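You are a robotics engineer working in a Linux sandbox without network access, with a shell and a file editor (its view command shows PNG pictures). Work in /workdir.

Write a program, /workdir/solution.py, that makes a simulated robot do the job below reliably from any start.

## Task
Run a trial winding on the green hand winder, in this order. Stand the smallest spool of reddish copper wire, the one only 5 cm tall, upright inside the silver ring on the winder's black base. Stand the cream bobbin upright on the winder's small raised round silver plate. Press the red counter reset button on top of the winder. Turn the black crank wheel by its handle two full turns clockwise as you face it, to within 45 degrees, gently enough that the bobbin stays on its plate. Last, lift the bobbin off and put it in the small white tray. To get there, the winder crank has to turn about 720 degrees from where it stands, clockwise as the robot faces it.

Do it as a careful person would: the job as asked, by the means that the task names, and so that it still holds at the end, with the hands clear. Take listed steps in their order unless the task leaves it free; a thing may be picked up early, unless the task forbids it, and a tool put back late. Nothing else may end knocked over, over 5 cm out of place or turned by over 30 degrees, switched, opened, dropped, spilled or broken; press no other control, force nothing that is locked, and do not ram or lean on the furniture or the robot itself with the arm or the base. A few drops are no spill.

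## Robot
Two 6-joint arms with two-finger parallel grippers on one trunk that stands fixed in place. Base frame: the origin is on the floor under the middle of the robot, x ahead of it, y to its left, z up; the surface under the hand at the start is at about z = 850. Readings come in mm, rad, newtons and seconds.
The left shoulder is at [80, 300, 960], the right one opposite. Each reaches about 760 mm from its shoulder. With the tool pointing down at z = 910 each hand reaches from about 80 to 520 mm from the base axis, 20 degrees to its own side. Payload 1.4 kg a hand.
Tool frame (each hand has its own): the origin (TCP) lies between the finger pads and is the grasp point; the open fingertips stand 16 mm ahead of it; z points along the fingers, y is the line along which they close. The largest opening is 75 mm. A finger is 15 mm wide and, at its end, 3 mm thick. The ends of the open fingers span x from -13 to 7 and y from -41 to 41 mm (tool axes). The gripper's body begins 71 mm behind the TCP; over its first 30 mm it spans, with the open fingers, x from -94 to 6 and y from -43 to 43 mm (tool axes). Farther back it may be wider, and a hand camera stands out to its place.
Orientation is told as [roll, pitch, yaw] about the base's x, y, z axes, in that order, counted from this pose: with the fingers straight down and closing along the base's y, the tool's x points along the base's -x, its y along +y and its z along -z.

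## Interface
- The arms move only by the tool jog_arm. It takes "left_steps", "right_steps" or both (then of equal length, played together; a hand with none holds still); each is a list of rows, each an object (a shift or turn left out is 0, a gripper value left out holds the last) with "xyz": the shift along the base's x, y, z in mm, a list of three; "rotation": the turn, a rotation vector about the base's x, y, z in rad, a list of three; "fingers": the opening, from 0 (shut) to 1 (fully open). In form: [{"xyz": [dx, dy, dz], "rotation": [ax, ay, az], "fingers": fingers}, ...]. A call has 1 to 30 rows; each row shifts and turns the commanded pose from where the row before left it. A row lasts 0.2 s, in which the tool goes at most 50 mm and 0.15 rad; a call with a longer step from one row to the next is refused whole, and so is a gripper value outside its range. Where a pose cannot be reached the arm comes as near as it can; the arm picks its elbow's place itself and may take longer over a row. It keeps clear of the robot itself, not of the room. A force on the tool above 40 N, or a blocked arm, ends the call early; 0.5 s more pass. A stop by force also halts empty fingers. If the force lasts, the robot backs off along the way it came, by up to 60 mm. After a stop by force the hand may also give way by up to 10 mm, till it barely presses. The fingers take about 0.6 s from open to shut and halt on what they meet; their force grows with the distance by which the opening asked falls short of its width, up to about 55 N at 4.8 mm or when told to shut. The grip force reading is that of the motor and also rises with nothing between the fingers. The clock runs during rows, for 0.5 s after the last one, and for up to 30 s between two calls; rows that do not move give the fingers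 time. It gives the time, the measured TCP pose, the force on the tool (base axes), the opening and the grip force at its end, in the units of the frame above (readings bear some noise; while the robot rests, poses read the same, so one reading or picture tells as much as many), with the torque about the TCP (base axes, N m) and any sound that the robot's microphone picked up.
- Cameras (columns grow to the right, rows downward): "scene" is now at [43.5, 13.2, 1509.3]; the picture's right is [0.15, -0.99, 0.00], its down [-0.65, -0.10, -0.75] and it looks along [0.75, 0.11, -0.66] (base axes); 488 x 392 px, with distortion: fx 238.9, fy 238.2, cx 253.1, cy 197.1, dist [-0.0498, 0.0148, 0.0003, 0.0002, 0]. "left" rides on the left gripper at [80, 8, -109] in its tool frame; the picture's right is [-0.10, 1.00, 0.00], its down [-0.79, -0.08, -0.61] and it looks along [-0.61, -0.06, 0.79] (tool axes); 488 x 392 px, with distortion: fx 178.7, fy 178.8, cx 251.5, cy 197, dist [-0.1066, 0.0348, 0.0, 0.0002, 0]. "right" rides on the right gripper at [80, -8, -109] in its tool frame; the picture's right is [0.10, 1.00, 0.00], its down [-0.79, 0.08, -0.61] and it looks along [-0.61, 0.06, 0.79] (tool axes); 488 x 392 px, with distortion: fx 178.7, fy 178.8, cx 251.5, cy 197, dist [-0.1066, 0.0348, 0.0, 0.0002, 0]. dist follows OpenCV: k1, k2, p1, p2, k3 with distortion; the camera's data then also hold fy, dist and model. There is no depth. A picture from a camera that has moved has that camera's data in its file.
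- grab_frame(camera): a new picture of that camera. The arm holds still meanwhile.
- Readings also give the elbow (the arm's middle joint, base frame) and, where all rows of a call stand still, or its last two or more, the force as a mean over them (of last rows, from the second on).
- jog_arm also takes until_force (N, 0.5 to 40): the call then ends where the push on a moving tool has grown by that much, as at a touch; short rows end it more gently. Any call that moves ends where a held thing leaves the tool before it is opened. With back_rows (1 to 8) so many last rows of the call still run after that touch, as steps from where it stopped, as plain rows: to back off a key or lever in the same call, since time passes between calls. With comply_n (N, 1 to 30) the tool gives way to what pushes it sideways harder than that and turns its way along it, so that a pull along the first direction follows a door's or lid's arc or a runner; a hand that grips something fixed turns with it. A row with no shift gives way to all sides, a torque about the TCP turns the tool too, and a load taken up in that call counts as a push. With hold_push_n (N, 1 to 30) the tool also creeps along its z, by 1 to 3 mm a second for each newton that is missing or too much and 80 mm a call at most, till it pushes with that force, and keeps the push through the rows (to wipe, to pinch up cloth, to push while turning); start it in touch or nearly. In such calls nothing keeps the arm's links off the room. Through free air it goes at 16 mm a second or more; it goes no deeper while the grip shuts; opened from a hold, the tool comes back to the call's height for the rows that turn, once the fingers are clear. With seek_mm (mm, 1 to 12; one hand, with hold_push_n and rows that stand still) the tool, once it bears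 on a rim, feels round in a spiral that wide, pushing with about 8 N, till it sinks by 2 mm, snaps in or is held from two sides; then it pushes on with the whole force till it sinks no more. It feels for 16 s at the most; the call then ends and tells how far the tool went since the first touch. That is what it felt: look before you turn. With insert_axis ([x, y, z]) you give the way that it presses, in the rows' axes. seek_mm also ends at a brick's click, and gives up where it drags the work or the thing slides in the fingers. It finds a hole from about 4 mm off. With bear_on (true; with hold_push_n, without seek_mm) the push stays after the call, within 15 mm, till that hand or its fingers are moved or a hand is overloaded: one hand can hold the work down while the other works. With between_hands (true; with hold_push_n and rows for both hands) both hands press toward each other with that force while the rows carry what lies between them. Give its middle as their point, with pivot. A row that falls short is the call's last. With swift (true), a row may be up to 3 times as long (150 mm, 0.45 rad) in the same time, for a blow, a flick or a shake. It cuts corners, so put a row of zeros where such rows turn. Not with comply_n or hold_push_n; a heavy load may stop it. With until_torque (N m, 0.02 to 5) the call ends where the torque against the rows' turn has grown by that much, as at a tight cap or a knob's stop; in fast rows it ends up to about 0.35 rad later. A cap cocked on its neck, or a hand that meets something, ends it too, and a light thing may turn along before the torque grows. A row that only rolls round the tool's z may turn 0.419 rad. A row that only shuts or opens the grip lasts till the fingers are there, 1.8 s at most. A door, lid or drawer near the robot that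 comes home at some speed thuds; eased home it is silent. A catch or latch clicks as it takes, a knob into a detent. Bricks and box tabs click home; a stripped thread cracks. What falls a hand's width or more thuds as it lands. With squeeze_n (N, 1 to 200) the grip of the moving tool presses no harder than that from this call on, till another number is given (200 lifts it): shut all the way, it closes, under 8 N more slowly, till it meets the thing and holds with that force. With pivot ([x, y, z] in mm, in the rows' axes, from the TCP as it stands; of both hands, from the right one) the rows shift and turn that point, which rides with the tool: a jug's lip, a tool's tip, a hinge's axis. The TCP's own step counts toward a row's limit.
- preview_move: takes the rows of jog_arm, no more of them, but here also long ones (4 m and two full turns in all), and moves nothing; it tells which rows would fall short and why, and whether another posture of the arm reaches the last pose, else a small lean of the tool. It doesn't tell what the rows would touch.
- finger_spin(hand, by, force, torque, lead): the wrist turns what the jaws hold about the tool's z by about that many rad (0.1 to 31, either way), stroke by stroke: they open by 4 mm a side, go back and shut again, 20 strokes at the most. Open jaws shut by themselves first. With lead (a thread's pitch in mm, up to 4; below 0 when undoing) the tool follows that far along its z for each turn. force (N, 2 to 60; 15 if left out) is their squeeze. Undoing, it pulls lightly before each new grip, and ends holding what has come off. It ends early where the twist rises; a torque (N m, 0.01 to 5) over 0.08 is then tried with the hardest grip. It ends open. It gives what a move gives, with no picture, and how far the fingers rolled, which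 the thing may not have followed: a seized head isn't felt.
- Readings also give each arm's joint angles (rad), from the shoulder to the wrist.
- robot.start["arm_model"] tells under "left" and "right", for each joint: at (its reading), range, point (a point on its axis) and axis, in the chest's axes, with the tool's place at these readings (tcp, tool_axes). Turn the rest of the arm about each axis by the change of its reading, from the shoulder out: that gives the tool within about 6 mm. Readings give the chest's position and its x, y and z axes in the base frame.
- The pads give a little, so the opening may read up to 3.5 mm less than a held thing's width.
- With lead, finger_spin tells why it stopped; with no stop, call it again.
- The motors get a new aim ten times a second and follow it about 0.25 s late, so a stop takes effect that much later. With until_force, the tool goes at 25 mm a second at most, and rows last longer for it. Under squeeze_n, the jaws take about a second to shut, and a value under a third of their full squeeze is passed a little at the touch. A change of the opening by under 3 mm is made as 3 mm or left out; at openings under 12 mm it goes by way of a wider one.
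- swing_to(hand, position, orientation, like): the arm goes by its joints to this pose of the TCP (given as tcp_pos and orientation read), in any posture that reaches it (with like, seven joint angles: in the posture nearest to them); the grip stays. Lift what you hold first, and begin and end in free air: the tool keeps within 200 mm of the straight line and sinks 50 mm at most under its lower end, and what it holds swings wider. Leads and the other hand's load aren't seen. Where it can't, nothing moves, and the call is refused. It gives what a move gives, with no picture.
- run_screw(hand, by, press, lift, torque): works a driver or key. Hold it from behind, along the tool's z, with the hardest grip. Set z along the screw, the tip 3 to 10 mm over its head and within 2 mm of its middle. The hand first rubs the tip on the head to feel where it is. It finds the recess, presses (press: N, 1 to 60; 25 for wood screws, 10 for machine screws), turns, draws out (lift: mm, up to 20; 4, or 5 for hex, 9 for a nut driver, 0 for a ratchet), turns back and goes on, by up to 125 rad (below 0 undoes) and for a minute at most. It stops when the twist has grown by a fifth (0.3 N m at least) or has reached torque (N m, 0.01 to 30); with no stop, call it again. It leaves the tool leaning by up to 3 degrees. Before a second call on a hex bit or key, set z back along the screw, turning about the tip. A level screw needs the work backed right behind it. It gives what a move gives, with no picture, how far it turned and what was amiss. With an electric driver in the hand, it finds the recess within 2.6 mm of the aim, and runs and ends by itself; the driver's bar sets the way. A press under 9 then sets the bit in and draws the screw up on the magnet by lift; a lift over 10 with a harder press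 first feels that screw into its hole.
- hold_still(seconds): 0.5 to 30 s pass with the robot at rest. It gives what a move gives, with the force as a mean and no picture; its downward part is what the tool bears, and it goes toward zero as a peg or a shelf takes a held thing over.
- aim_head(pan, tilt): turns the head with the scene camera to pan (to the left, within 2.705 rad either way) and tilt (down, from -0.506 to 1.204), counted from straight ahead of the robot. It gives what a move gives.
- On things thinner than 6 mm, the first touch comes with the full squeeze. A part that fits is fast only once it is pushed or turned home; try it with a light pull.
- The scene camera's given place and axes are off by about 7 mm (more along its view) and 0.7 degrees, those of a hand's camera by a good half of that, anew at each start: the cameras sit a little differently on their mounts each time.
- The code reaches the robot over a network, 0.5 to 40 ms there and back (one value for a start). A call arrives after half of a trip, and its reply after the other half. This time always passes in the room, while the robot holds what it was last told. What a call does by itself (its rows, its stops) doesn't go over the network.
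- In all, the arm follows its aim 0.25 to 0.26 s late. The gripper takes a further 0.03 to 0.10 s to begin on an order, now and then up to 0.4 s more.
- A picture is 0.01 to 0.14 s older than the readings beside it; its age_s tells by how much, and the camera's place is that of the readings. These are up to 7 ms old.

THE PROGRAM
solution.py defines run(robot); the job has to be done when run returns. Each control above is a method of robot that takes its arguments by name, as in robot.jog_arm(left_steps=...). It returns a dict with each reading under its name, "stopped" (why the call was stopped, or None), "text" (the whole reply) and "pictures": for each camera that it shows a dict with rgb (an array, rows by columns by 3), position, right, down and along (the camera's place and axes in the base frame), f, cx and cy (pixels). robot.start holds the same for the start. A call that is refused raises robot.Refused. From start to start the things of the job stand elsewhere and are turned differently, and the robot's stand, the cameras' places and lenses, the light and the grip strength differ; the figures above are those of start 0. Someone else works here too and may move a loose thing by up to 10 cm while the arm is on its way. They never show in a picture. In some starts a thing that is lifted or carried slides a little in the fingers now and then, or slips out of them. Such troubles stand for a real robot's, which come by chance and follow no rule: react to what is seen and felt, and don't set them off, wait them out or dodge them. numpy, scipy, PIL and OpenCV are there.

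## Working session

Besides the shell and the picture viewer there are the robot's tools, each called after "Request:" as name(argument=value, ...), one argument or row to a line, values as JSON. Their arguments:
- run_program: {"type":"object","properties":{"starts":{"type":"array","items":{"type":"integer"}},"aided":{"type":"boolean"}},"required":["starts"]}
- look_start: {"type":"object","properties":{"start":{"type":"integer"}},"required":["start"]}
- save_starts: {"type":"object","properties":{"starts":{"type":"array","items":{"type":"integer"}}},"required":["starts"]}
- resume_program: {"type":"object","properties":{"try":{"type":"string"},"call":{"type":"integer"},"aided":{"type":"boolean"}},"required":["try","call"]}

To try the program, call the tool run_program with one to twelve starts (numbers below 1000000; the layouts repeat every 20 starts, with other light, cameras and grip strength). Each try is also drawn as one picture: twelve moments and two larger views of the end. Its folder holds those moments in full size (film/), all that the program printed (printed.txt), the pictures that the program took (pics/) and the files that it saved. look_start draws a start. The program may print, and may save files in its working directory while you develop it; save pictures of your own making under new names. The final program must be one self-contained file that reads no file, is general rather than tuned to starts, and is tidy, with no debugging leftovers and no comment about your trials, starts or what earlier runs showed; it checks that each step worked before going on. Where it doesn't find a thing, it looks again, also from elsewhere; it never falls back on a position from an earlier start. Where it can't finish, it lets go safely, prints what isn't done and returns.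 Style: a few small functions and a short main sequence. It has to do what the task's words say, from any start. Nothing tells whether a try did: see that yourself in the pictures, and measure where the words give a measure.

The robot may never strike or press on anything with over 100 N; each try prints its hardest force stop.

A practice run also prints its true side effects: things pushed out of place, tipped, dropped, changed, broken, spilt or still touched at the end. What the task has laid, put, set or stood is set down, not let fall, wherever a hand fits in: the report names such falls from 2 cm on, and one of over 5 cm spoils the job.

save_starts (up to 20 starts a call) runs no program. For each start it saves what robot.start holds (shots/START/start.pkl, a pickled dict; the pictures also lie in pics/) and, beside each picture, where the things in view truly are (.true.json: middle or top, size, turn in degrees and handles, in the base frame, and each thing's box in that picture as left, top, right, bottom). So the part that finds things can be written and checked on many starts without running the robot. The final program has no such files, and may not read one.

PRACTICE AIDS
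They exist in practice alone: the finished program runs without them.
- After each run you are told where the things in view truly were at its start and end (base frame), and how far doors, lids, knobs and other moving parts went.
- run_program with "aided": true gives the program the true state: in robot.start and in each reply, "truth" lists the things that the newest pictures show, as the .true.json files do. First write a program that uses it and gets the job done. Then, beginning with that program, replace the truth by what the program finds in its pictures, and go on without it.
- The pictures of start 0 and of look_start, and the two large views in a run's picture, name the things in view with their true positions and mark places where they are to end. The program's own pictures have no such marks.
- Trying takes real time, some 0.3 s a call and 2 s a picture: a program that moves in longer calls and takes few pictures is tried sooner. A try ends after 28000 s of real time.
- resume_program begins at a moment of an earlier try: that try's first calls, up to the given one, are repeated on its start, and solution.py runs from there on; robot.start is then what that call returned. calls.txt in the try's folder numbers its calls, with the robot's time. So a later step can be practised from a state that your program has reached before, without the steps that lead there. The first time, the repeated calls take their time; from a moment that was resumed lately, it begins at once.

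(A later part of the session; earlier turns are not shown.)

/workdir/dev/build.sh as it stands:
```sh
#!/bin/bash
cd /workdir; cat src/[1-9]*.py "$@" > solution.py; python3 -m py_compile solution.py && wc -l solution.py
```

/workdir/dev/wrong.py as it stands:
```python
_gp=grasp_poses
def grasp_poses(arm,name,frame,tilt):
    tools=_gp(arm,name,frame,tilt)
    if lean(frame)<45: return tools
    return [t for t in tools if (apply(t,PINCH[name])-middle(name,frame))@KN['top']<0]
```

```bash
cd /workdir; dev/build.sh dev/dbg.py dev/flip.py dev/wrong.py; cat dev/dbg.py | head -60; ls runs | tail -5
```

```text
1627 solution.py
import pickle, os, time
np.set_printoptions(precision=1,suppress=True,linewidth=200)
DBG={'n':0,'truth':{},'t':0,'moves':0}
NAMES={'spool':'copper wire spool','bobbin':'coil bobbin','tray':'counting tray','crank':'winder crank','spindle':'winding spindle','button':'counter reset button'}
def _truth(rep):
    if 'time_s' in rep: DBG['t']=rep['time_s']
    for t in rep.get('truth') or []:
        if t['name']=='copper wire spool' and t['size'][2]>70: continue
        DBG['truth'][t['name']]=dict(t,n=DBG['n'])
def tr(name):
    t=DBG['truth'].get(NAMES[name])
    return t and {k:t[k] for k in('centre','tilt','now','n') if k in t}
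class Spy:
    def __init__(s,r): s.r=r; s.start=r.start; s.Refused=r.Refused; _truth(r.start)
    def __getattr__(s,k):
        f=getattr(s.r,k)
        def g(**kw):
            rep=f(**kw); DBG['n']+=1; _truth(rep); DBG['rep']=rep
            if k=='grab_frame': DBG['pic']=rep['pictures'][kw['camera']]
            if rep.get('stopped'): say('STOP',rep['stopped'][:170])
            for line in rep.get('text','').split('\n'):
                if 'reach' in line or 'short' in line: say('REACH',line[:200])
                if any(w in line.lower() for w in('sound','heard','click','thud')): say('SOUND',line[:200],repr(rep.get('heard')))
            return rep
        return g
def yt(T):
    y=T[:3,1]; yaw=np.degrees(np.arctan2(-y[0],y[1])); d=np.array([np.cos(np.radians(yaw)),np.sin(np.radians(yaw)),0])
    return np.array([yaw,np.degrees(np.arctan2(T[:3,2]@d,-T[2,2])),np.degrees(np.arcsin(y[2]))])
_LOG=open('log.txt','a')
def say(*a): print('[%d %.0fs]'%(DBG['n'],DBG['t']),*a,file=_LOG,flush=True)
def rel(name,frame):
    "estimate minus truth, in the winder's frame"
    t=tr(name); c=DBG['truth'].get('winder crank')
    if not t or not c: return ''
    return 'err %s tilt %s (n%d)'%(apply(inverse(DBG['cell'].layout['winder']),middle(name,frame))-(np.array(t['centre'])-[*c['pivot'][:2],850]),t.get('tilt'),t['n'])
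def report():
    L=DBG['cell'].layout
    for n in HEIGHTS:
        if n in L: say('   *',n,middle(n,L[n]),'lean %.0f'%lean(L[n]),rel(n,L[n]))
_read=Arm.read
def read(self,reply):
    self.force=np.array(reply[self.side+'_force']); return _read(self,reply)
Arm.read=read
_look=Arm.look
def look(self,layout,*a,**k):
    before=self.tool; v=_look(self,layout,*a,**k); e=difference(self.tool,before)
    say('look',self.side,'%.2f'%v.score,'tool',self.tool[:3,3],yt(self.tool),'corr',e[:3],np.degrees(e[3:]),'el %.2f'%self.joints[2])
    pickle.dump(dict(pic=DBG['pic'],pose=v.pose,before=before,tool=self.tool,mount=self.mount,layout=dict(layout),gap=self.gap,load=self.load,side=self.side,truth=dict(DBG['truth'])),open('look%03d.pkl'%DBG['n'],'wb'))
    return v
Arm.look=look
_mount=Arm.check_mount
def check_mount(self):
    m=self.mount; r=_mount(self); say('mount',self.side,r,(inverse(self.reading)@View(DBG['pic']).pose-self.mount)[:3,3]*-1); return r
Arm.check_mount=check_mount
_move=Arm.move
def move(self,*t,**k):
    _move(self,*t,**k)
    if DBG.get('moves',1): say('  move',self.side,t[-1][:3,3],'err',(self.tool-t[-1])[:3,3],'F',self.force,'el %.2f'%self.joints[2])
Arm.move=move
_settle=Arm.settle
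047_start94
048_start116
049_start116
050_start4
050_start7
```

Request:
run_program(
  starts=[4,5],
  aided=true,
)

```text
start 4: the program ran to its end; ended at 483 s after 91 calls; force stops 0; side effects: spool s1 tipped; picture: runs/051_start4/film.png
truly, at the start (base frame, mm): copper wire spool middle [521.0, -249.0, 875.0], turned 105.0 degrees; spool stand top [690.0, -185.0, 862.0], turned -90.0 degrees; coil bobbin middle [514.0, -95.0, 872.0], turned -109.0 degrees; winder plate top [680.0, -20.0, 912.0], turned -90.0 degrees; counter reset button middle [650.0, 95.0, 1047.0], slid to -0.0 (shut 0.0, open 4.0); winder crank middle [572.0, 144.0, 945.0], turned to 0.0 degrees (shut 0.0, open 360.0); counting tray middle [361.0, -159.0, 867.0], turned -91.0 degrees; winding card middle [460.0, 460.0, 850.0], its own corners [[350.0, 526.0, 850.0], [360.0, 379.0, 850.0], [570.0, 394.0, 850.0], [560.0, 541.0, 850.0]], 100% lying open; winding spindle middle [680.0, -20.0, 908.0], turned to 0.0 degrees (shut 0.0, open 360.0)
truly, at the end (base frame, mm): copper wire spool middle [428.0, 10.0, 878.0], turned -107.0 degrees; spool stand top [690.0, -185.0, 862.0], turned -90.0 degrees; coil bobbin middle [514.0, -95.0, 872.0], turned -109.0 degrees; winder plate top [680.0, -20.0, 912.0], turned -90.0 degrees; counter reset button middle [650.0, 95.0, 1047.0], slid to -0.0 (shut 0.0, open 4.0); winder crank middle [572.0, 144.0, 945.0], turned to 0.0 degrees (shut 0.0, open 360.0); counting tray middle [361.0, -159.0, 867.0], turned -91.0 degrees; winding card middle [460.0, 460.0, 850.0], its own corners [[350.0, 526.0, 850.0], [360.0, 379.0, 850.0], [570.0, 394.0, 850.0], [560.0, 541.0, 850.0]], 100% lying open; damp stator middle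 [465.0, -750.0, 886.0], turned -90.0 degrees; bobbins drawer middle [499.0, -700.0, 708.0], slid to 0.0 (shut 0.0, open 390.0); stator middle [465.0, -900.0, 886.0], turned -90.0 degrees
truly, parts that move: counter reset button slides from 0 (shut) to 4 (open) mm: -0 at the start, -0 to -0 on the way, -0 at the end; winder crank turns from 0 (shut) to 360 (open) degrees: 0 at the start, 0 to 0 on the way, 0 at the end; winding spindle turns from 0 (shut) to 360 (open) degrees: 0 at the start, 0 to 0 on the way, 0 at the end; bobbins drawer slides from 0 (shut) to 390 (open) mm: 0 at the start, 0 to 0 on the way, 0 at the end
Trouble: no hand can take the spool
Trouble: no hand can take the spool
Trouble: no hand can take the spool
Trouble: no hand can take the spool
Trouble: no hand can take the spool
Trouble: no hand can take the spool
Trouble: no hand can take the spool
Trouble: no hand can take the spool
Trouble: no hand can take the spool
Trouble: no hand can take the spool
Trouble: no hand can take the spool
Trouble: no hand can take the spool
Not done: stand the spool in the ring; stand the bobbin on the plate; press the reset button; turn the crank twice; put the bobbin in the tray

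start 5: the program ran to its end; ended at 555 s after 270 calls; force stops 0; side effects: spool s1 tipped; picture: runs/051_start5/film.png
truly, at the start (base frame, mm): copper wire spool middle [502.0, 56.0, 875.0], turned 8.0 degrees; spool stand top [740.0, -135.0, 862.0], turned -90.0 degrees; coil bobbin middle [601.0, 75.0, 872.0], turned 133.0 degrees; winder plate top [730.0, 30.0, 912.0], turned -90.0 degrees; winder crank middle [622.0, 194.0, 945.0], turned to 0.0 degrees (shut 0.0, open 360.0); counting tray middle [438.0, -82.0, 867.0], turned -128.0 degrees; winding card middle [510.0, 510.0, 850.0], its own corners [[400.0, 576.0, 850.0], [410.0, 429.0, 850.0], [620.0, 444.0, 850.0], [610.0, 591.0, 850.0]], 100% lying open; damp stator middle [550.0, -566.0, 886.0], turned -90.0 degrees; bobbins drawer middle [549.0, -650.0, 708.0], slid to 0.0 (shut 0.0, open 390.0); winding spindle middle [730.0, 30.0, 908.0], turned to 0.0 degrees (shut 0.0, open 360.0)
truly, at the end (base frame, mm): copper wire spool middle [740.0, -136.0, 887.0], turned -11.0 degrees; spool stand top [740.0, -135.0, 862.0], turned -90.0 degrees; coil bobbin middle [601.0, 75.0, 872.0], turned 133.0 degrees; winder plate top [730.0, 30.0, 912.0], turned -90.0 degrees; winder crank middle [622.0, 194.0, 945.0], turned to 0.0 degrees (shut 0.0, open 360.0); counting tray middle [438.0, -82.0, 867.0], turned -128.0 degrees; winding card middle [510.0, 510.0, 850.0], its own corners [[400.0, 576.0, 850.0], [410.0, 429.0, 850.0], [620.0, 444.0, 850.0], [610.0, 591.0, 850.0]], 100% lying open; damp stator middle [550.0, -566.0, 886.0], turned -90.0 degrees; stator middle [550.0, -716.0, 886.0], turned -90.0 degrees; bobbins drawer middle [549.0, -650.0, 708.0], slid to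 0.0 (shut 0.0, open 390.0)
truly, parts that move: winder crank turns from 0 (shut) to 360 (open) degrees: 0 at the start, 0 to 0 on the way, 0 at the end; bobbins drawer slides from 0 (shut) to 390 (open) mm: 0 at the start, 0 to 0 on the way, 0 at the end; winding spindle turns from 0 (shut) to 360 (open) degrees: 0 at the start, 0 to 0 on the way, 0 at the end; counter reset button slides from 0 (shut) to 4 (open) mm: -0 at the start, -0 to -0 on the way, -0 at the end
Trouble: stopped in row 4 (right hand): the held thing left the tool; the commanded pose is now the measured one
Trouble: stopped in row 5 (right hand): the held thing left the tool; the commanded pose is now the measured one
Trouble: stopped in row 5 (right hand): the held thing left the tool; the commanded pose is now the measured one
Trouble: stopped in row 4 (right hand): the held thing left the tool; the commanded pose is now the measured one
Trouble: stopped in row 5 (right hand): the held thing left the tool; the commanded pose is now the measured one
```

```bash
cd /workdir; grep -v "  move\|^\[.*\] look" runs/051_start4/log.txt | cut -c1-220 | head -60; echo; grep -v "  move\|^\[.*\] look" runs/051_start5/log.txt | cut -c1-220 | head -120
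```

```text
[5 11s] head (-0.1, 0.85) True
[5 11s]    find tray 0.74 lean 0
[5 11s]    locate tray True [ 348.6 -150.6  867.8] lean 0 err [-0.7 -2.5  0.8] tilt 0 (n5)
[5 11s]    find spool 0.56 lean 0
[5 11s]    locate spool True [ 508.8 -239.6  875. ] lean 0 err [-0.4 -1.4  0. ] tilt 0 (n5)
[5 11s]    find bobbin 0.70 lean 0
[5 11s]    locate bobbin True [503.3 -85.6 872. ] lean 0 err [ 1.1 -1.4 -0. ] tilt 0 (n5)
[5 11s] == pick spool ring
[9 27s] mount right True [ 2.4 -2.6  0.4]
[18 38s] head (-0.1, 0.85) True
[18 38s]    locate tray True [ 348.6 -150.6  867.8] lean 0 err [-0.7 -2.5  0.8] tilt 0 (n18)
[18 38s]    locate bobbin True [503.3 -85.6 872. ] lean 0 err [ 1.1 -1.4 -0. ] tilt 0 (n18)
[20 40s]    see spool 0.69 242 shift [ 0.8 -0.1  0.3] lean 1.1 err [ 0.5 -1.5  0.4] tilt 0 (n20)
[23 43s]    see spool 0.67 322 shift [ 1.   0.6 -1. ] lean 0.4 err [ 1.5 -0.9 -0.7] tilt 0 (n23)
[26 46s]    see spool 0.61 337 shift [ 0.2 -1.   0.2] lean 0.4 err [ 1.7 -1.9 -0.4] tilt 0 (n26)
[31 52s]    load spool 0.69 235 gap 55.2 top in tool [-12.7   0.2  -2.5] lean 1.4 err [ 2.7  0.  -1.5] tilt 0 (n31)
[34 65s] ## laid, top toward 162.2778446145826 [418.1  25.1 884.8]
[37 68s]    plan_way 3.6s
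[42 85s] head (-0.1, 0.85) True
[42 85s]    locate tray True [ 348.6 -150.6  867.8] lean 0 err [-0.7 -2.5  0.8] tilt 0 (n42)
[42 85s]    find spool 0.48 lean 90
[42 85s]    locate spool True [418.1  25.1 875. ] lean 0 err [ 1.9  4.3 -3. ] tilt 90 (n42)
[42 85s]    locate bobbin True [503.3 -85.6 872. ] lean 0 err [ 1.1 -1.4 -0. ] tilt 0 (n42)
[42 85s] == deliver spool ring
[45 94s]    find spool 0.40 lean 90
[45 94s]    inspect spool False [414.9  19.9 878. ] lean 90 head 162 err [-1.3 -0.9 -0. ] tilt 90 (n45)
[45 94s] == pick spool ring
[45 94s] !! Trouble: no hand can take the spool
[45 94s] == free_hands
[51 136s] head (-0.1, 0.85) True
[51 136s]    locate tray True [ 348.6 -150.6  867.8] lean 0 err [-0.7 -2.5  0.8] tilt 0 (n51)
[51 136s]    locate spool True [414.9  19.9 878. ] lean 90 err [-1.3 -0.9 -0. ] tilt 90 (n51)
[51 136s]    locate bobbin True [503.3 -85.6 872. ] lean 0 err [ 1.1 -1.4 -0. ] tilt 0 (n51)
[51 136s] == deliver spool ring
[51 136s] == pick spool ring
[51 136s] !! Trouble: no hand can take the spool
[51 136s] == free_hands
[55 171s] head (-0.1, 0.85) True
[55 171s]    locate tray True [ 348.6 -150.6  867.8] lean 0 err [-0.7 -2.5  0.8] tilt 0 (n55)
[55 171s]    locate spool True [414.9  19.9 878. ] lean 90 err [-1.3 -0.9 -0. ] tilt 90 (n55)
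[55 171s]    locate bobbin True [503.3 -85.6 872. ] lean 0 err [ 1.1 -1.4 -0. ] tilt 0 (n55)
[55 171s] == deliver spool ring
[55 171s] == pick spool ring
[55 171s] !! Trouble: no hand can take the spool
[55 171s] == free_hands
[59 206s] head (-0.1, 0.85) True
[59 206s]    locate tray True [ 348.6 -150.6  867.8] lean 0 err [-0.7 -2.5  0.8] tilt 0 (n59)
[59 206s]    locate spool True [414.9  19.9 878. ] lean 90 err [-1.3 -0.9 -0. ] tilt 90 (n59)
[59 206s]    locate bobbin True [503.3 -85.6 872. ] lean 0 err [ 1.1 -1.4 -0. ] tilt 0 (n59)
[59 206s] == deliver spool ring
[59 206s] == pick spool ring
[59 206s] !! Trouble: no hand can take the spool
[59 206s] == free_hands
[63 240s] head (-0.1, 0.85) True
[63 240s]    locate tray True [ 348.6 -150.6  867.8] lean 0 err [-0.7 -2.5  0.8] tilt 0 (n63)
[63 240s]    locate spool True [414.9  19.9 878. ] lean 90 err [-1.3 -0.9 -0. ] tilt 90 (n63)
[63 240s]    locate bobbin True [503.3 -85.6 872. ] lean 0 err [ 1.1 -1.4 -0. ] tilt 0 (n63)
[63 240s] == deliver spool ring
[63 240s] == pick spool ring
[63 240s] !! Trouble: no hand can take the spool

[5 12s] head (-0.1, 0.85) True
[5 12s]    find tray 0.75 lean 0
[5 12s]    locate tray True [433.3 -76.8 867.6] lean 0 err [ 3.1 -0.4  0.6] tilt 0 (n5)
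[5 12s]    find spool 0.64 lean 0
[5 12s]    locate spool True [496.7  61.9 875. ] lean 0 err [3.  0.2 0. ] tilt 0 (n5)
[5 12s]    find bobbin 0.65 lean 90
[5 12s]    locate bobbin True [591.   80.2 877.5] lean 90 err [-1.7 -0.8  5.5] tilt 0 (n5)
[5 12s] == pick spool ring
[9 34s] mount right True [-6.   1.9 16.3]
[18 46s] head (-0.1, 0.85) True
[20 47s]    see spool 0.62 335 shift [-4.8 -0.3  0.1] lean 0.5 err [-1.8 -0.1  0.1] tilt 0 (n20)
[24 51s]    see spool 0.55 430 shift [2.2 0.9 0.9] lean 1.4 err [0.4 0.8 1.1] tilt 0 (n24)
[27 54s]    see spool 0.55 352 shift [ 0.  -0.7 -1. ] lean 0.9 err [0.5 0.1 0.1] tilt 0 (n27)
[32 60s]    load spool 0.62 327 gap 55.6 top in tool [-11.5   0.4  -2.8] lean 1.0 err [-1.5  2.  -0.4] tilt 1 (n32)
[35 74s] ## laid, top toward 170.4755038399761 [404.3 119.8 880.4]
[38 77s]    plan_way 3.8s
[43 94s] head (-0.1, 0.85) True
[43 94s]    locate tray True [433.3 -76.8 867.6] lean 0 err [ 3.1 -0.4  0.6] tilt 0 (n43)
[43 94s]    find spool 0.58 lean 90
[43 94s]    locate spool True [404.3 119.8 875. ] lean 0 err [-1.3 -1.7 -3. ] tilt 90 (n43)
[43 94s]    locate bobbin True [591.   80.2 877.5] lean 90 err [-1.7 -0.8  5.5] tilt 0 (n43)
[43 94s] == deliver spool ring
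[47 107s]    find spool 0.57 lean 90
[47 107s]    inspect spool False [404.2 122.9 877.2] lean 90 head 170 err [-1.4  1.4 -0.8] tilt 90 (n47)
[47 107s] == pick spool ring
[52 143s] mount left True [-0.4  0.8  5.6]
[62 172s] head (-0.1, 0.85) True
[62 172s]    locate tray True [433.3 -76.8 867.6] lean 0 err [ 3.1 -0.4  0.6] tilt 0 (n62)
[62 172s]    locate spool True [404.2 122.9 877.2] lean 90 err [-1.4  1.4 -0.8] tilt 90 (n62)
[64 174s]    see spool 0.62 375 shift [-2.5 -0.1  9.3] lean 89.4 err [-3.9  1.3  8.5] tilt 90 (n64)
[67 176s]    see spool 0.56 440 shift [ 1.  -0.2  0.1] lean 89.4 err [-2.9  1.1  8.6] tilt 90 (n67)
[70 179s]    see spool 0.46 497 shift [ 2.   2.  -0.1] lean 89.1 err [-0.9  3.1  8.5] tilt 90 (n70)
[73 184s] == set_down left ring
[75 185s]    load spool 0.51 362 gap 53.9 top in tool [-12.6  -0.2  -6.1] lean 89.1 err [-3.9  2.3  8.7] tilt 90 (n75)
[77 188s]    load spool 0.51 362 gap 53.9 top in tool [-12.6  -0.2  -6.1] lean 89.2 err [-3.7  2.   9. ] tilt 90 (n77)
[81 197s]    load spool 0.50 152 gap 53.9 top in tool [-12.4  -0.1  -6.3] lean 32.9 err [-1.8 -0.5  2.5] tilt 148 (n81)
[84 201s]    load spool 0.50 335 gap 53.9 top in tool [-12.7  -0.2  -6.1] lean 33.1 err [-1.4 -1.1  2.2] tilt 147 (n84)
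[86 202s]    load spool 0.49 340 gap 53.9 top in tool [-12.7  -0.2  -6.1] lean 33.0 err [-1.4 -1.3  2.1] tilt 147 (n86)
[89 206s] REACH left hand out of reach, approached as far as the arm can: row 1 (row 1: the arm can't take that pose from this posture; short by 0.0 mm and 0.052 rad)
[93 211s]    see spool 0.68 315 shift [-8.7 -0.3  2.2] lean 1.1 err [-1.2 -0.8  2.2] tilt 180 (n93)
[93 211s] == pick spool ring
[99 232s] head (-0.1, 0.85) True
[101 233s]    see spool 0.66 285 shift [-0.7  1.8 -2.7] lean 0.6 err [-1.9  1.  -0.5] tilt 180 (n101)
[104 237s]    see spool 0.63 307 shift [-0.9 -0.4  0.4] lean 2.3 err [-2.8  0.5 -0.2] tilt 180 (n104)
[107 240s]    see spool 0.60 385 shift [ 1.1  2.  -0.8] lean 0.9 err [-1.7  2.6 -1. ] tilt 180 (n107)
[110 245s] == set_down right ring
[112 246s]    load spool 0.63 362 gap 54.7 top in tool [-10.1   0.3  -4.2] lean 0.7 err [-1.7  1.6 -0.5] tilt 180 (n112)
[113 249s] STOP stopped in row 4 (right hand): the held thing left the tool; the commanded pose is now the measured one
[113 249s] !! Trouble: stopped in row 4 (right hand): the held thing left the tool; the commanded pose is now the measured one
[113 249s] == free_hands
[120 266s] head (-0.1, 0.85) True
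[120 266s]    locate tray True [433.3 -76.8 867.6] lean 0 err [ 3.1 -0.4  0.6] tilt 0 (n120)
[120 266s]    locate spool True [400.4 162.5 874.9] lean 0 err [ 2.9  0.1 -0.1] tilt 180 (n120)
[120 266s]    locate bobbin True [591.   80.2 877.5] lean 90 err [-1.7 -0.8  5.5] tilt 0 (n120)
[120 266s] == deliver spool ring
[124 279s]    find spool 0.74 lean 0
[124 279s]    inspect spool False [395.7 163.  874.4] lean 0 head 53 err [-1.7  0.6 -0.6] tilt 180 (n124)
[124 279s] == pick spool ring
[128 288s] head (-0.1, 0.85) True
[128 288s]    locate bobbin True [591.   80.2 877.5] lean 90 err [-1.7 -0.8  5.5] tilt 0 (n128)
[130 290s]    see spool 0.67 317 shift [-0.4  0.4  0.1] lean 0.6 err [-2.2  0.9 -0.5] tilt 180 (n130)
[133 293s]    see spool 0.54 392 shift [0.7 0.7 0.3] lean 0.2 err [-1.4  1.6 -0.2] tilt 180 (n133)
[136 296s]    see spool 0.60 385 shift [-1.3  1.5 -0.2] lean 0.5 err [-2.7  3.1 -0.4] tilt 180 (n136)
[140 302s] STOP stopped in row 5 (right hand): the held thing left the tool; the commanded pose is now the measured one
[140 302s] !! Trouble: stopped in row 5 (right hand): the held thing left the tool; the commanded pose is now the measured one
[140 302s] == free_hands
[147 320s] head (-0.1, 0.85) True
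[147 320s]    locate tray True [433.3 -76.8 867.6] lean 0 err [ 3.1 -0.4  0.6] tilt 0 (n147)
[147 320s]    locate spool True [398.2 171.6 875. ] lean 0 err [ 3.7 10.2  0. ] tilt 180 (n147)
[147 320s]    locate bobbin True [591.   80.2 877.5] lean 90 err [-1.7 -0.8  5.5] tilt 0 (n147)
[147 320s] == deliver spool ring
[151 334s]    find spool 0.72 lean 0
[151 334s]    inspect spool False [392.1 163.7 874.4] lean 0 head 34 err [-2.4  2.2 -0.6] tilt 180 (n151)
[151 334s] == pick spool ring
[155 343s] head (-0.1, 0.85) True
[155 343s]    locate bobbin True [591.   80.2 877.5] lean 90 err [-1.7 -0.8  5.5] tilt 0 (n155)
[157 345s]    see spool 0.67 345 shift [ 0.  -0.2  0.6] lean 0.6 err [-2.3  2.  -0.1] tilt 180 (n157)
[160 348s]    see spool 0.58 450 shift [0.7 1.3 0.4] lean 0.0 err [-1.6  3.3  0.3] tilt 180 (n160)
[163 351s]    see spool 0.60 455 shift [-0.2 -0.1 -0.3] lean 0.5 err [-1.8  3.2  0.1] tilt 180 (n163)
[166 357s] STOP stopped in row 5 (right hand): the held thing left the tool; the commanded pose is now the measured one
[166 357s] !! Trouble: stopped in row 5 (right hand): the held thing left the tool; the commanded pose is now the measured one
[166 357s] == free_hands
[173 375s] head (-0.1, 0.85) True
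[173 375s]    locate tray True [433.3 -76.8 867.6] lean 0 err [ 3.1 -0.4  0.6] tilt 0 (n173)
[173 375s]    locate spool True [393.  156.6 875. ] lean 0 err [ 3.5  1.1 -0. ] tilt 180 (n173)
[173 375s]    locate bobbin True [591.   80.2 877.5] lean 90 err [-1.7 -0.8  5.5] tilt 0 (n173)
[173 375s] == deliver spool ring
[177 387s]    find spool 0.73 lean 0
[177 387s]    inspect spool False [389.5 158.8 874.9] lean 0 head 33 err [-0.   3.4 -0.1] tilt 180 (n177)
[177 387s] == pick spool ring
[181 397s] head (-0.1, 0.85) True
[181 397s]    locate bobbin True [591.   80.2 877.5] lean 90 err [-1.7 -0.8  5.5] tilt 0 (n181)
[183 398s]    see spool 0.65 345 shift [-2.4 -1.1  0.6] lean 0.4 err [-2.4  2.3  0.4] tilt 180 (n183)
[186 402s]    see spool 0.65 472 shift [ 0.8 -0.6  0.8] lean 1.3 err [-1.6  1.7  1.2] tilt 180 (n186)
[189 404s]    see spool 0.61 482 shift [-0.9  1.  -0.8] lean 0.3 err [-2.5  2.7  0.4] tilt 180 (n189)
[192 409s] == set_down right ring
[194 410s]    load spool 0.67 367 gap 54.7 top in tool [-8.5  0.5 -2.2] lean 2.0 err [-2.7  1.5  0.5] tilt 179 (n194)
[195 413s] STOP stopped in row 4 (right hand): the held thing left the tool; the commanded pose is now the measured one
[195 413s] !! Trouble: stopped in row 4 (right hand): the held thing left the tool; the commanded pose is now the measured one
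[195 413s] == free_hands
[202 431s] head (-0.1, 0.85) True
[202 431s]    locate tray True [433.3 -76.8 867.6] lean 0 err [ 3.1 -0.4  0.6] tilt 0 (n202)
[202 431s]    locate spool True [406.5 156.  875. ] lean 0 err [3.  0.6 0. ] tilt 180 (n202)
[202 431s]    locate bobbin True [591.   80.2 877.5] lean 90 err [-1.7 -0.8  5.5] tilt 0 (n202)
[202 431s] == deliver spool ring
[206 443s]    find spool 0.74 lean 0
[206 443s]    inspect spool False [401.4 157.2 875. ] lean 0 head 46 err [-2.1  1.7 -0. ] tilt 180 (n206)
[206 443s] == pick spool ring
[210 453s] head (-0.1, 0.85) True
[210 453s]    locate bobbin True [591.   80.2 877.5] lean 90 err [-1.7 -0.8  5.5] tilt 0 (n210)
[212 455s]    see spool 0.68 345 shift [-0.7 -0.8  0.3] lean 0.7 err [-2.8  0.9  0.3] tilt 180 (n212)
[215 458s]    see spool 0.65 397 shift [0.7 0.8 1.1] lean 2.3 err [-2.1  1.8  1.4] tilt 180 (n215)
[218 461s]    see spool 0.62 475 shift [-1.6  1.5 -1.1] lean 0.7 err [-3.7  3.3  0.3] tilt 180 (n218)
[222 468s] STOP stopped in row 5 (right hand): the held thing left the tool; the commanded pose is now the measured one
[222 468s] !! Trouble: stopped in row 5 (right hand): the held thing left the tool; the commanded pose is now the measured one
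[222 468s] == free_hands
[229 486s] head (-0.1, 0.85) True
[229 486s]    locate tray True [433.3 -76.8 867.6] lean 0 err [ 3.1 -0.4  0.6] tilt 0 (n229)
[229 486s]    locate spool True [413.7 165.1 875. ] lean 0 err [3.2 0.6 0. ] tilt 180 (n229)
[229 486s]    locate bobbin True [591.   80.2 877.5] lean 90 err [-1.7 -0.8  5.5] tilt 0 (n229)
```

View /workdir/runs/051_start5/film.png

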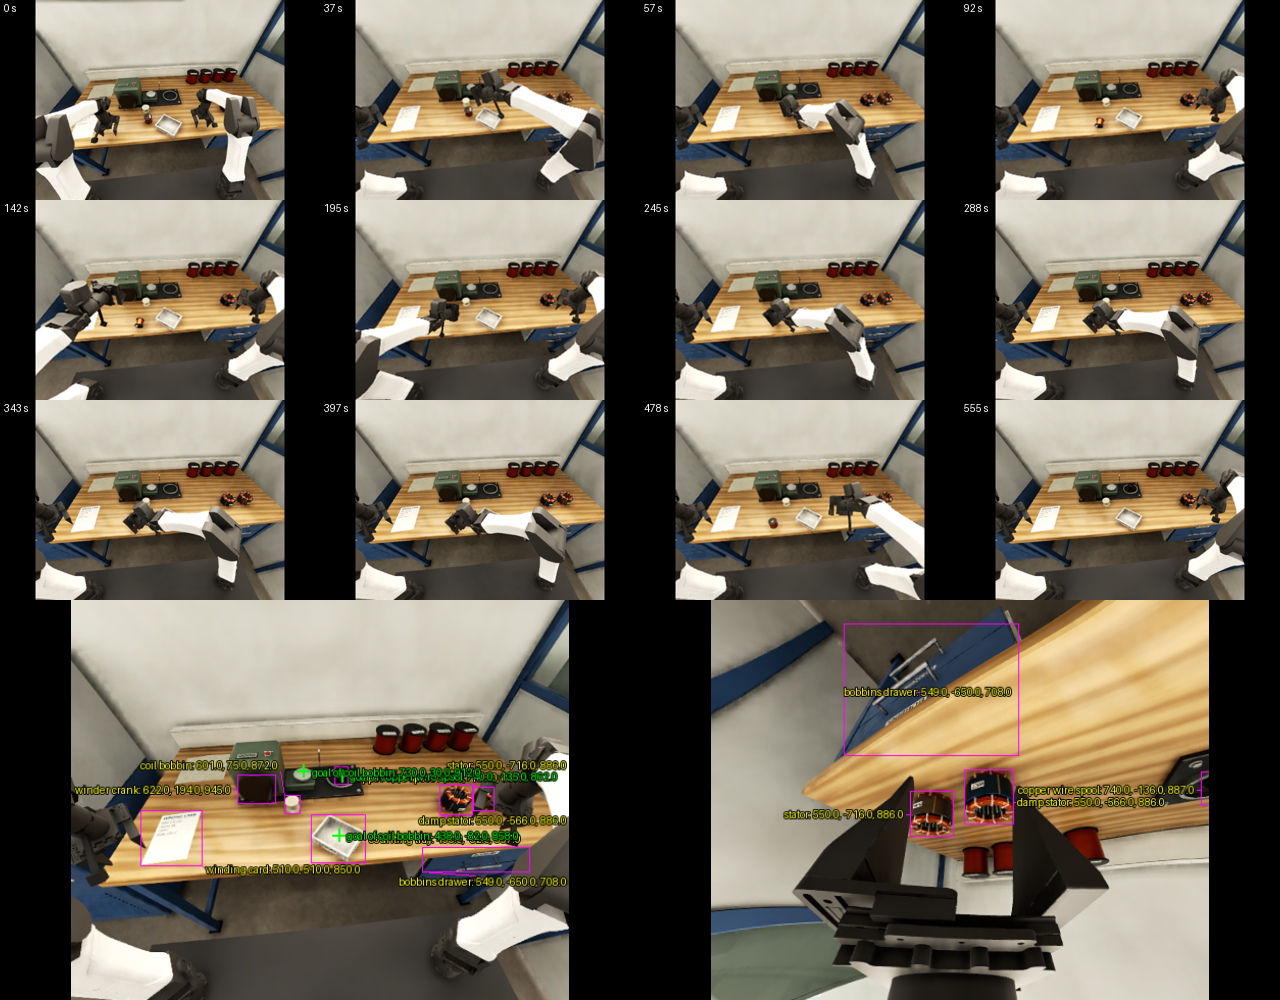

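```bash
cd /workdir; cat src/20_models.py src/40_find.py
```

```text
# ---------------------------------------------------------------- models

COLOURS = {"wall": (195, 195, 195), "wood": (160, 118, 68), "green": (68, 82, 68),
           "black": (33, 33, 34), "floor": (85, 80, 78), "silver": (145, 145, 145), "cream": (245, 237, 213),
           "red": (110, 43, 36), "copper": (140, 62, 36), "white": (205, 205, 201), "shadow": (120, 120, 118),
           "hidden": (0, 0, 0)}
SIDE_LIGHT = 0.6    # the brightness of an upright face, as a share of a level one's
LIGHT_DOUBT = 0.3   # the share by which shadows and lamps may change a brightness


class Solid:
    """A convex, evenly coloured part, given by its corners."""

    def __init__(self, colour, corners):
        hull = ConvexHull(np.array(corners, float))
        self.colour = list(COLOURS).index(colour)
        self.planes, face = np.unique(hull.equations.round(6) + 0.0, axis=0, return_inverse=True)
        edges = [(np.delete(hull.simplices[i], k), (face[i], face[j]))
                 for i, row in enumerate(hull.neighbors) for k, j in enumerate(row)
                 if i < j and face[i] != face[j]]
        self.ends = hull.points[np.array([edge[0] for edge in edges])]
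        self.faces = np.array([edge[1] for edge in edges])
        self.middle = hull.points.mean(0)

    def outline(self, eye):
        """End points of the edges that bound the part as seen from eye."""
        facing = self.planes[:, :3] @ eye + self.planes[:, 3] > 0
        return self.ends[facing[self.faces[:, 0]] != facing[self.faces[:, 1]]]

    def depth(self, eye, rays):
        """How far each ray from eye goes till it meets the part, and the normal of the face that it meets."""
        slope = rays @ self.planes[:, :3].T
        reach = -(self.planes[:, :3] @ eye + self.planes[:, 3]) / np.where(slope == 0, 1e-12, slope)
        enter = np.where(slope < 0, reach, 0)
        face, enter = enter.argmax(1), enter.max(1)
        leave = np.where(slope >= 0, reach, np.inf).min(1)
        return np.where(enter < leave, enter, np.inf), self.planes[face, :3]

    def distance(self, points):
        """A lower bound of each point's distance from the part; below 0 inside."""
        return (points @ self.planes[:, :3].T + self.planes[:, 3]).max(-1)


def box(colour, xs, ys, zs, bevel=0.0):
    """A box; the bevel takes off its upright and upper edges."""
    corners = np.array(list(itertools.product(xs, ys, zs)), float)
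    inward = bevel * np.sign(corners.mean(0) - corners)
    inward[:, 2] = np.minimum(inward[:, 2], 0)
    return Solid(colour, np.vstack([corners + inward * (1 - axis) for axis in (X, Y, Z)]))


def rod(colour, start, end, radius, sides=32):
    axis = unit(np.subtract(end, start, dtype=float))
    across = unit(np.cross(axis, Y))
    angles = np.linspace(0, 2 * np.pi, sides, endpoint=False)[:, None]
    circle = radius * (np.cos(angles) * across + np.sin(angles) * np.cross(axis, across))
    return Solid(colour, np.vstack([circle + start, circle + end]))


def disc(colour, radius, low, high, at=(0, 0)):
    return rod(colour, (*at[:2], low), (*at[:2], high), radius)


def hoop(colour, radii, low, high, at):
    """A flat ring, as a list of convex pieces."""
    arc = np.arange(0, 37, 12)
    return [Solid(colour, [(at[0] + radius * np.cos(angle), at[1] + radius * np.sin(angle), z)
                           for radius in radii for z in (low, high) for angle in np.radians(first + arc)])
            for first in range(0, 360, 36)]


def walls(colour, inner, outer, height):
    """Four walls round the origin, given by their inner and outer corner."""
    (a, b), (c, d) = inner, outer
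    return [box(colour, xs, ys, (0, height)) for side in (-1, 1)
            for xs, ys in (((a * side, c * side), (-d, d)), ((-c, c), (b * side, d * side)))]


# The winder's frame lies on the bench under the middle of the housing's front, x to the back.
RING, PLATE, BUTTON = np.array([90, -335, 12.0]), np.array([80, -170, 62.0]), np.array([50, -55, 201.0])
HUB, CRANK_RADIUS, HANDLE_RADIUS = np.array([0, 0, 95.0]), 55.0, 9.0
WINDER = [box("black", (-9, 189), (-419, 99), (0, 12)),
          box("green", (0, 160), (-90, 90), (12, 190), bevel=12),
          box("green", (35, 127), (-220, -85), (12, 50), bevel=5),
          disc("silver", 38, 53.5, 62, PLATE), *hoop("silver", (34, 38), 62, 66, PLATE),
          disc("silver", 64, 23, 24, RING), disc("black", 55, 12, 24.1, RING),
          rod("black", HUB - 29.5 * X, HUB - 18 * X, 67),
          disc("hidden", 6, 12, 135, (150, -245))]
HANDLE = [rod("black", HUB - CRANK_RADIUS * Y - 94 * X, HUB - CRANK_RADIUS * Y - 29 * X, HANDLE_RADIUS, 16)]
BENCH_TOP = [box("wood", (-320, 435), (-1500, 620), (-30, 0)),
             box("floor", (-2000, 435), (-3000, 3000), (-BENCH - 10, -BENCH))]

# Loose things have their frame in the middle of their underside.
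FLANGE_RADIUS, TRAY_FLOOR = 27.5, 8.0
HEIGHTS = {"tray": 35.0, "spool": 50.0, "bobbin": 44.0}
WEIGHTS = {"spool": 5.0, "bobbin": 0.0}     # N, as far as the arm feels them
MODELS = {
    "winder": WINDER, "handle": HANDLE, "bench": BENCH_TOP, "button": [disc("red", 7.5, 185, 201, BUTTON)],
    "spool": [disc("black", 27.5, 0, 6), disc("red", 24, 6, 44), disc("black", 27.5, 44, 50)],
    "bobbin": [disc("cream", 27.5, 0, 4), disc("cream", 15, 4, 40), disc("cream", 27.5, 40, 44)],
    "tray": [box("white", (-56, 56), (-41, 41), (0, TRAY_FLOOR)), box("hidden", (-65, 65), (-50, 50), (0, 7.9)),
             *walls("shadow", (64.4, 49.4), (64.5, 49.5), 34.9), *walls("white", (64.5, 49.5), (71.5, 56.5), 35)]}
WOUND_BOBBIN = MODELS["bobbin"][::2] + [disc("copper", 17.3, 4, 40)]


def hand_model(gap):
    """What a hand hides of its own camera's picture, in the tool frame."""
    finger = [(-14, -2, 19), (11, -2, 19), (-14, 5, 19), (11, 5, 19), (17, -2, -75), (17, 30, -75),
              (17, 30, -55), (-90, -2, -75), (-90, 30, -75)]
    return ([box("hidden", (-97, 20), (-50, 50), (-200, -62))]
            + [Solid("hidden", (np.array(finger) + gap / 2 * Y) * [1, side, 1]) for side in (-1, 1)])


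# ---------------------------------------------------------------- finding things

def bodies(layout, *names, but=()):
    """(parts, pose) of the named things of the layout, or of all but some."""
    return [(MODELS[name], layout[name]) for name in names or layout if name not in but]


def flat(frame, height):
    """The upright pose at this height that is nearest to frame."""
    return pose((*frame[:2, 3], height), heading(frame[:, 0]) * Z)


def patches(view, colour, height, radii):
    """Places, taken at this height, of the patches of a colour whose half width lies within radii."""
    red, green, blue = np.moveaxis(cv2.GaussianBlur(view.rgb, (0, 0), 0.7), 2, 0)
    high, low = np.maximum(red, np.maximum(green, blue)), np.minimum(red, np.minimum(green, blue))
    mask = {"green": (green > 1.06 * red + 1) & (green > 1.05 * blue + 1) & (green > 25) & (green < 190),
            "red": red > 1.25 * (green + blue) + 15,
            "pale": (low > 0.77 * high) & (high > 90)}[colour]
    inside = cv2.GaussianBlur(cv2.distanceTransform(mask.astype(np.uint8), cv2.DIST_L2, 5), (0, 0), 1.0)
    rows, columns = np.nonzero((inside > 0.8) & (inside == cv2.dilate(inside, np.ones((9, 9)))))
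    if not len(rows):
        return []
    places = view.at_height(np.c_[columns, rows], height)
    radius = inside[rows, columns] * np.linalg.norm(places - view.eye, axis=1) / view.focal[0]
    keep = (radius > radii[0]) & (radius < radii[1]) & (np.abs(places[:, :2] - [520, 0]) < [280, 700]).all(1)
    return places[keep][np.argsort(-radius[keep])][:14]


def find_winder(view):
    """The winder's pose from a head picture, or None."""
    best, best_score = None, 0.33
    for place, yaw in itertools.product(patches(view, "green", BENCH + 185, (20, 120))[:4], (0, -15, 15)):
        frame = pose((*place[:2], BENCH), yaw * Z) @ pose((-70, 0, 0))
        for search in (16, 6):
            motion, score, _ = fit(view, [(WINDER, frame)], [(BENCH_TOP, frame)],
                                   freedoms(frame[:3, 3], (25, 25, 6), (1, 1, 8)), search)
            frame = flat(motion @ frame, BENCH)
        if score > best_score:
            best, best_score = frame, score
        if best_score > 0.5:
            break
    return best


def rest_height(layout, place, name):
    """The height of what lies under this place."""
    winder, tray = apply(inverse(layout["winder"]), place), layout.get("tray")
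    if name == "tray":
        return BENCH
    if tray is not None and (np.abs(apply(inverse(tray), place)[:2]) < [63, 48]).all():
        return BENCH + TRAY_FLOOR
    if np.linalg.norm((winder - PLATE)[:2]) < 30:
        return BENCH + PLATE[2]
    if np.linalg.norm((winder - RING)[:2]) < 55:
        return BENCH + RING[2]
    return 2000 - cast(np.r_[place[:2], 2000], -Z[None], [(WINDER[:3], layout["winder"])])[0].clip(0, 2000 - BENCH)[0]


def middle(name, frame):
    return apply(frame, HEIGHTS[name] / 2 * Z)


def lean(frame):
    """Degrees between a thing's axis and the vertical."""
    return np.degrees(np.arccos(min(abs(frame[2, 2]), 1.0)))


def refit(view, layout, name, frame, others, shift, turn, search):
    """Pose, score and outline length of a loose thing, fitted from a guess."""
    others, free = bodies(layout, but=[name]) + others, freedoms(middle(name, frame), shift, turn)
    motion, score, length = fit(view, [(MODELS[name], frame)], others, free, search)
    if name == "bobbin":
        wound = fit(view, [(WOUND_BOBBIN, frame)], others, free, search)
        if wound[1] > 0.77 * score:     # the bare core's edges also match copper, but not the other way round
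            motion, score, length = wound
    return motion @ frame, score, length


def resting(layout, name, place, yaw, lying):
    """The pose of a thing that stands, or lies on its side, with its middle over place."""
    frame = pose((*place[:2], rest_height(layout, place, name)), yaw * Z)
    return frame @ pose((-HEIGHTS[name] / 2, 0, FLANGE_RADIUS), 90 * Y) if lying else frame


def guesses(view, layout, name):
    """Poses in which the thing might stand, from the patches of its colour."""
    colour, level, radii = {"spool": ("red", 25, (3, 26)), "bobbin": ("pale", 40, (7, 34)),
                            "tray": ("pale", 15, (22, 75))}[name]
    for place in patches(view, colour, BENCH + level, radii):
        for _ in range(2):
            place = view.at_height(view.project(place[None]), rest_height(layout, place, name) + level)[0]
        if name == "spool":
            place = place + 15 * unit((place - view.eye) * [1, 1, 0])
        for yaw in range(0, 180, 30) if name == "tray" else (0,):
            yield resting(layout, name, place, yaw, False)


def openness(view, layout, frame):
    """How much (0 to 1) of the bench round a spool shows; little, where it is only part of a larger, dark thing."""
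    angles, wood = np.linspace(0, 2 * np.pi, 36, endpoint=False), list(COLOURS).index("wood")
    around = middle("spool", frame) + 48 * np.c_[np.cos(angles), np.sin(angles)] @ view.pose[:3, :2].T
    colours = cast(view.eye, unit(around - view.eye), bodies(layout, but=["spool"]) + view.hiding)[1]
    dark = view.sample(view.project(around))[:, 0] < 0.45 * view.shades[wood, 0]
    return 1 - np.mean(dark & (colours == wood))


def confirm(view, layout, name, frame):
    """The pose near frame in which a loose thing may rest, and how well it shows there."""
    centre, lying = middle(name, frame), lean(frame) > 45
    frame = resting(layout, name, centre, heading(frame[:, 2 if lying else 0]), lying)
    size = view.focal[0] / np.linalg.norm(centre - view.eye)
    frame, score, length = refit(view, layout, name, frame, view.hiding, (15, 15, 1),
                                 (0.3, 0.3, 15 if lying or name == "tray" else 0), min(round(22 * size), 30))
    score *= min(1.0, length / (size * (620 if name == "tray" else 130)))
    return frame, score * openness(view, layout, frame) ** 1.5 if name == "spool" else score


def find(view, layout, name, within):
    """The best pose of a loose thing, standing or lying, within a distance of where it was, and its score."""
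    frames, known = list(guesses(view, layout, name)), layout.get(name)
    if known is not None:
        known = resting(layout, name, middle(name, known), heading(known[:, 0]), False)
        frames = [known] + [frame for frame in frames if np.linalg.norm((frame - known)[:2, 3]) < within]
    found = sorted((confirm(view, layout, name, frame) for frame in frames), key=lambda pair: -pair[1])
    for (frame, _), yaw in itertools.product(found[:2 * (name != "tray")], range(0, 180, 30)):
        frame, score = confirm(view, layout, name, resting(layout, name, middle(name, frame), yaw, True))
        found.append((frame, 0.92 * score))
    return max(found, key=lambda pair: pair[1], default=(None, 0.0))


def in_sight(view, layout, name):
    """Whether the arms leave most of a thing free to be seen."""
    corners = np.concatenate([apply(layout[name], part.ends[:, 0]) for part in MODELS[name]])
    return np.isinf(cast(view.eye, unit(corners - view.eye), view.hiding)[0]).mean() > 0.7
```

```bash
cd /workdir; awk -F'[][ ]' '$2>=100 && $2<=200' runs/051_start5/log.txt | cut -c1-230 | grep -v locate | head -120; sed -n 108,116p runs/051_start5/calls.txt | cut -c1-400; cat dev/sheet.py
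```

```text
[101 233s] look right 0.48 tool [396.1 120.5 941.8] [51.7 57.1  1. ] corr [ 0.1 -1.3 -0.9] [-0.3  0.1  0.4] el 1.80
[101 233s]    see spool 0.66 285 shift [-0.7  1.8 -2.7] lean 0.6 err [-1.9  1.  -0.5] tilt 180 (n101)
[104 237s] look right 0.38 tool [416.5 156.5 908.2] [52.1 57.2  0.6] corr [-0.4 -0.3 -0.3] [-0.1 -0.2  0.1] el 1.65
[104 237s]    see spool 0.63 307 shift [-0.9 -0.4  0.4] lean 2.3 err [-2.8  0.5 -0.2] tilt 180 (n104)
[107 240s] look right 0.36 tool [420.  160.7 886.1] [52.1 57.6  0.8] corr [ 0.6  0.2 -0.9] [0. 0. 0.] el 1.66
[107 240s]    see spool 0.60 385 shift [ 1.1  2.  -0.8] lean 0.9 err [-1.7  2.6 -1. ] tilt 180 (n107)
[110 245s] == set_down right ring
[112 246s] look right 0.41 tool [412.9 154.6 916.2] [52.1 57.4  1.2] corr [-1.8  0.1 -2.2] [-0.1  0.6  0.1] el 1.66
[112 246s]    load spool 0.63 362 gap 54.7 top in tool [-10.1   0.3  -4.2] lean 0.7 err [-1.7  1.6 -0.5] tilt 180 (n112)
[113 249s] STOP stopped in row 4 (right hand): the held thing left the tool; the commanded pose is now the measured one
[113 249s] !! Trouble: stopped in row 4 (right hand): the held thing left the tool; the commanded pose is now the measured one
[113 249s] == free_hands
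[120 266s] head (-0.1, 0.85) True
[120 266s] == deliver spool ring
[124 279s] look right 0.33 tool [371.8 121.3 984.3] [52.8 38.5 -0.5] corr [1.6 1.1 3.3] [ 0.3 -0.6 -0.4] el 1.25
[124 279s]    find spool 0.74 lean 0
[124 279s]    inspect spool False [395.7 163.  874.4] lean 0 head 53 err [-1.7  0.6 -0.6] tilt 180 (n124)
[124 279s] == pick spool ring
[128 288s] head (-0.1, 0.85) True
[130 290s] look right 0.40 tool [367.6 129.8 937.1] [55.  54.1  0. ] corr [-1.5  0.6 -1.7] [-0.4  0.2  0.3] el 1.80
[130 290s]    see spool 0.67 317 shift [-0.4  0.4  0.1] lean 0.6 err [-2.2  0.9 -0.5] tilt 180 (n130)
[133 293s] look right 0.28 tool [394.1 161.1 911.1] [54.3 55.2  0. ] corr [0.  1.2 1. ] [ 0.2 -0.   0.2] el 1.66
[133 293s]    see spool 0.54 392 shift [0.7 0.7 0.3] lean 0.2 err [-1.4  1.6 -0.2] tilt 180 (n133)
[136 296s] look right 0.38 tool [393.8 160.8 887.1] [53.4 55.1 -0.1] corr [ 0.9 -1.  -0.2] [-0.   0.  -0.3] el 1.70
[136 296s]    see spool 0.60 385 shift [-1.3  1.5 -0.2] lean 0.5 err [-2.7  3.1 -0.4] tilt 180 (n136)
[140 302s] STOP stopped in row 5 (right hand): the held thing left the tool; the commanded pose is now the measured one
[140 302s] !! Trouble: stopped in row 5 (right hand): the held thing left the tool; the commanded pose is now the measured one
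[140 302s] == free_hands
[147 320s] head (-0.1, 0.85) True
[147 320s] == deliver spool ring
[151 334s] look right 0.26 tool [370.9 132.3 981.3] [53.8 38.   0.3] corr [0.3 0.5 0.5] [ 0.1  0.1 -0.3] el 1.20
[151 334s]    find spool 0.72 lean 0
[151 334s]    inspect spool False [392.1 163.7 874.4] lean 0 head 34 err [-2.4  2.2 -0.6] tilt 180 (n151)
[151 334s] == pick spool ring
[155 343s] head (-0.1, 0.85) True
[157 345s] look right 0.39 tool [364.4 128.5 937.4] [55.1 54.5 -0.6] corr [-1.8 -0.5 -0.6] [-0.4 -0.2  0.3] el 1.82
[157 345s]    see spool 0.67 345 shift [ 0.  -0.2  0.6] lean 0.6 err [-2.3  2.  -0.1] tilt 180 (n157)
[160 348s] look right 0.29 tool [388.6 159.  912.9] [54.7 54.9  0. ] corr [0.2 1.6 1.2] [0.2 0.  0.2] el 1.69
[160 348s]    see spool 0.58 450 shift [0.7 1.3 0.4] lean 0.0 err [-1.6  3.3  0.3] tilt 180 (n160)
[163 351s] look right 0.37 tool [392.  162.7 884. ] [54.5 54.8  0.2] corr [ 0.4 -1.  -1.3] [-0.2  0.1  0.1] el 1.70
[163 351s]    see spool 0.60 455 shift [-0.2 -0.1 -0.3] lean 0.5 err [-1.8  3.2  0.1] tilt 180 (n163)
[166 357s] STOP stopped in row 5 (right hand): the held thing left the tool; the commanded pose is now the measured one
[166 357s] !! Trouble: stopped in row 5 (right hand): the held thing left the tool; the commanded pose is now the measured one
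[166 357s] == free_hands
[173 375s] head (-0.1, 0.85) True
[173 375s] == deliver spool ring
[177 387s] look right 0.33 tool [366.9 114.4 983. ] [52.9 38.4  0.1] corr [2.7 0.  1.2] [ 0.3  0.1 -0.6] el 1.33
[177 387s]    find spool 0.73 lean 0
[177 387s]    inspect spool False [389.5 158.8 874.9] lean 0 head 33 err [-0.   3.4 -0.1] tilt 180 (n177)
[177 387s] == pick spool ring
[181 397s] head (-0.1, 0.85) True
[183 398s] look right 0.41 tool [360.4 122.1 939.3] [54.6 57.  -0.3] corr [-2.8 -1.5 -1.5] [-0.5 -0.2  0.2] el 1.91
[183 398s]    see spool 0.65 345 shift [-2.4 -1.1  0.6] lean 0.4 err [-2.4  2.3  0.4] tilt 180 (n183)
[186 402s] look right 0.27 tool [384.1 152.  909.7] [54.6 58.1 -0.1] corr [-0.5  0.4  0.9] [-0.  -0.1  0.3] el 1.80
[186 402s]    see spool 0.65 472 shift [ 0.8 -0.6  0.8] lean 1.3 err [-1.6  1.7  1.2] tilt 180 (n186)
[189 404s] look right 0.37 tool [386.1 156.4 889.3] [54.6 58.1  0.1] corr [-0.8  0.3 -1.1] [-0.   0.1  0. ] el 1.80
[189 404s]    see spool 0.61 482 shift [-0.9  1.  -0.8] lean 0.3 err [-2.5  2.7  0.4] tilt 180 (n189)
[192 409s] == set_down right ring
[194 410s] look right 0.42 tool [379.1 146.  919.7] [54.4 57.2  0.4] corr [-1.3 -1.2 -2.3] [-0.3  0.5  0.1] el 1.80
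[194 410s]    load spool 0.67 367 gap 54.7 top in tool [-8.5  0.5 -2.2] lean 2.0 err [-2.7  1.5  0.5] tilt 179 (n194)
[195 413s] STOP stopped in row 4 (right hand): the held thing left the tool; the commanded pose is now the measured one
[195 413s] !! Trouble: stopped in row 4 (right hand): the held thing left the tool; the commanded pose is now the measured one
[195 413s] == free_hands
108 241.7 s jog_arm
109 243.0 s jog_arm
110 244.6 s jog_arm
111 245.6 s hold_still
112 245.6 s grab_frame
113 248.6 s jog_arm
114 251.2 s hold_still
115 252.3 s jog_arm
116 258.9 s jog_arm
import sys,glob
from PIL import Image,ImageDraw
run=sys.argv[1]; fs=[glob.glob(f'runs/{run}/pics/{int(n):03d}_*.png')[0] for n in sys.argv[2:]]
W=Image.new('RGB',(488*min(3,len(fs)),392*((len(fs)+2)//3)))
for i,f in enumerate(fs):
    im=Image.open(f).convert('RGB'); ImageDraw.Draw(im).text((4,4),f.split('/')[-1],fill=(255,255,0)); W.paste(im,(488*(i%3),392*(i//3)))
W.save('dev/a.png')
```

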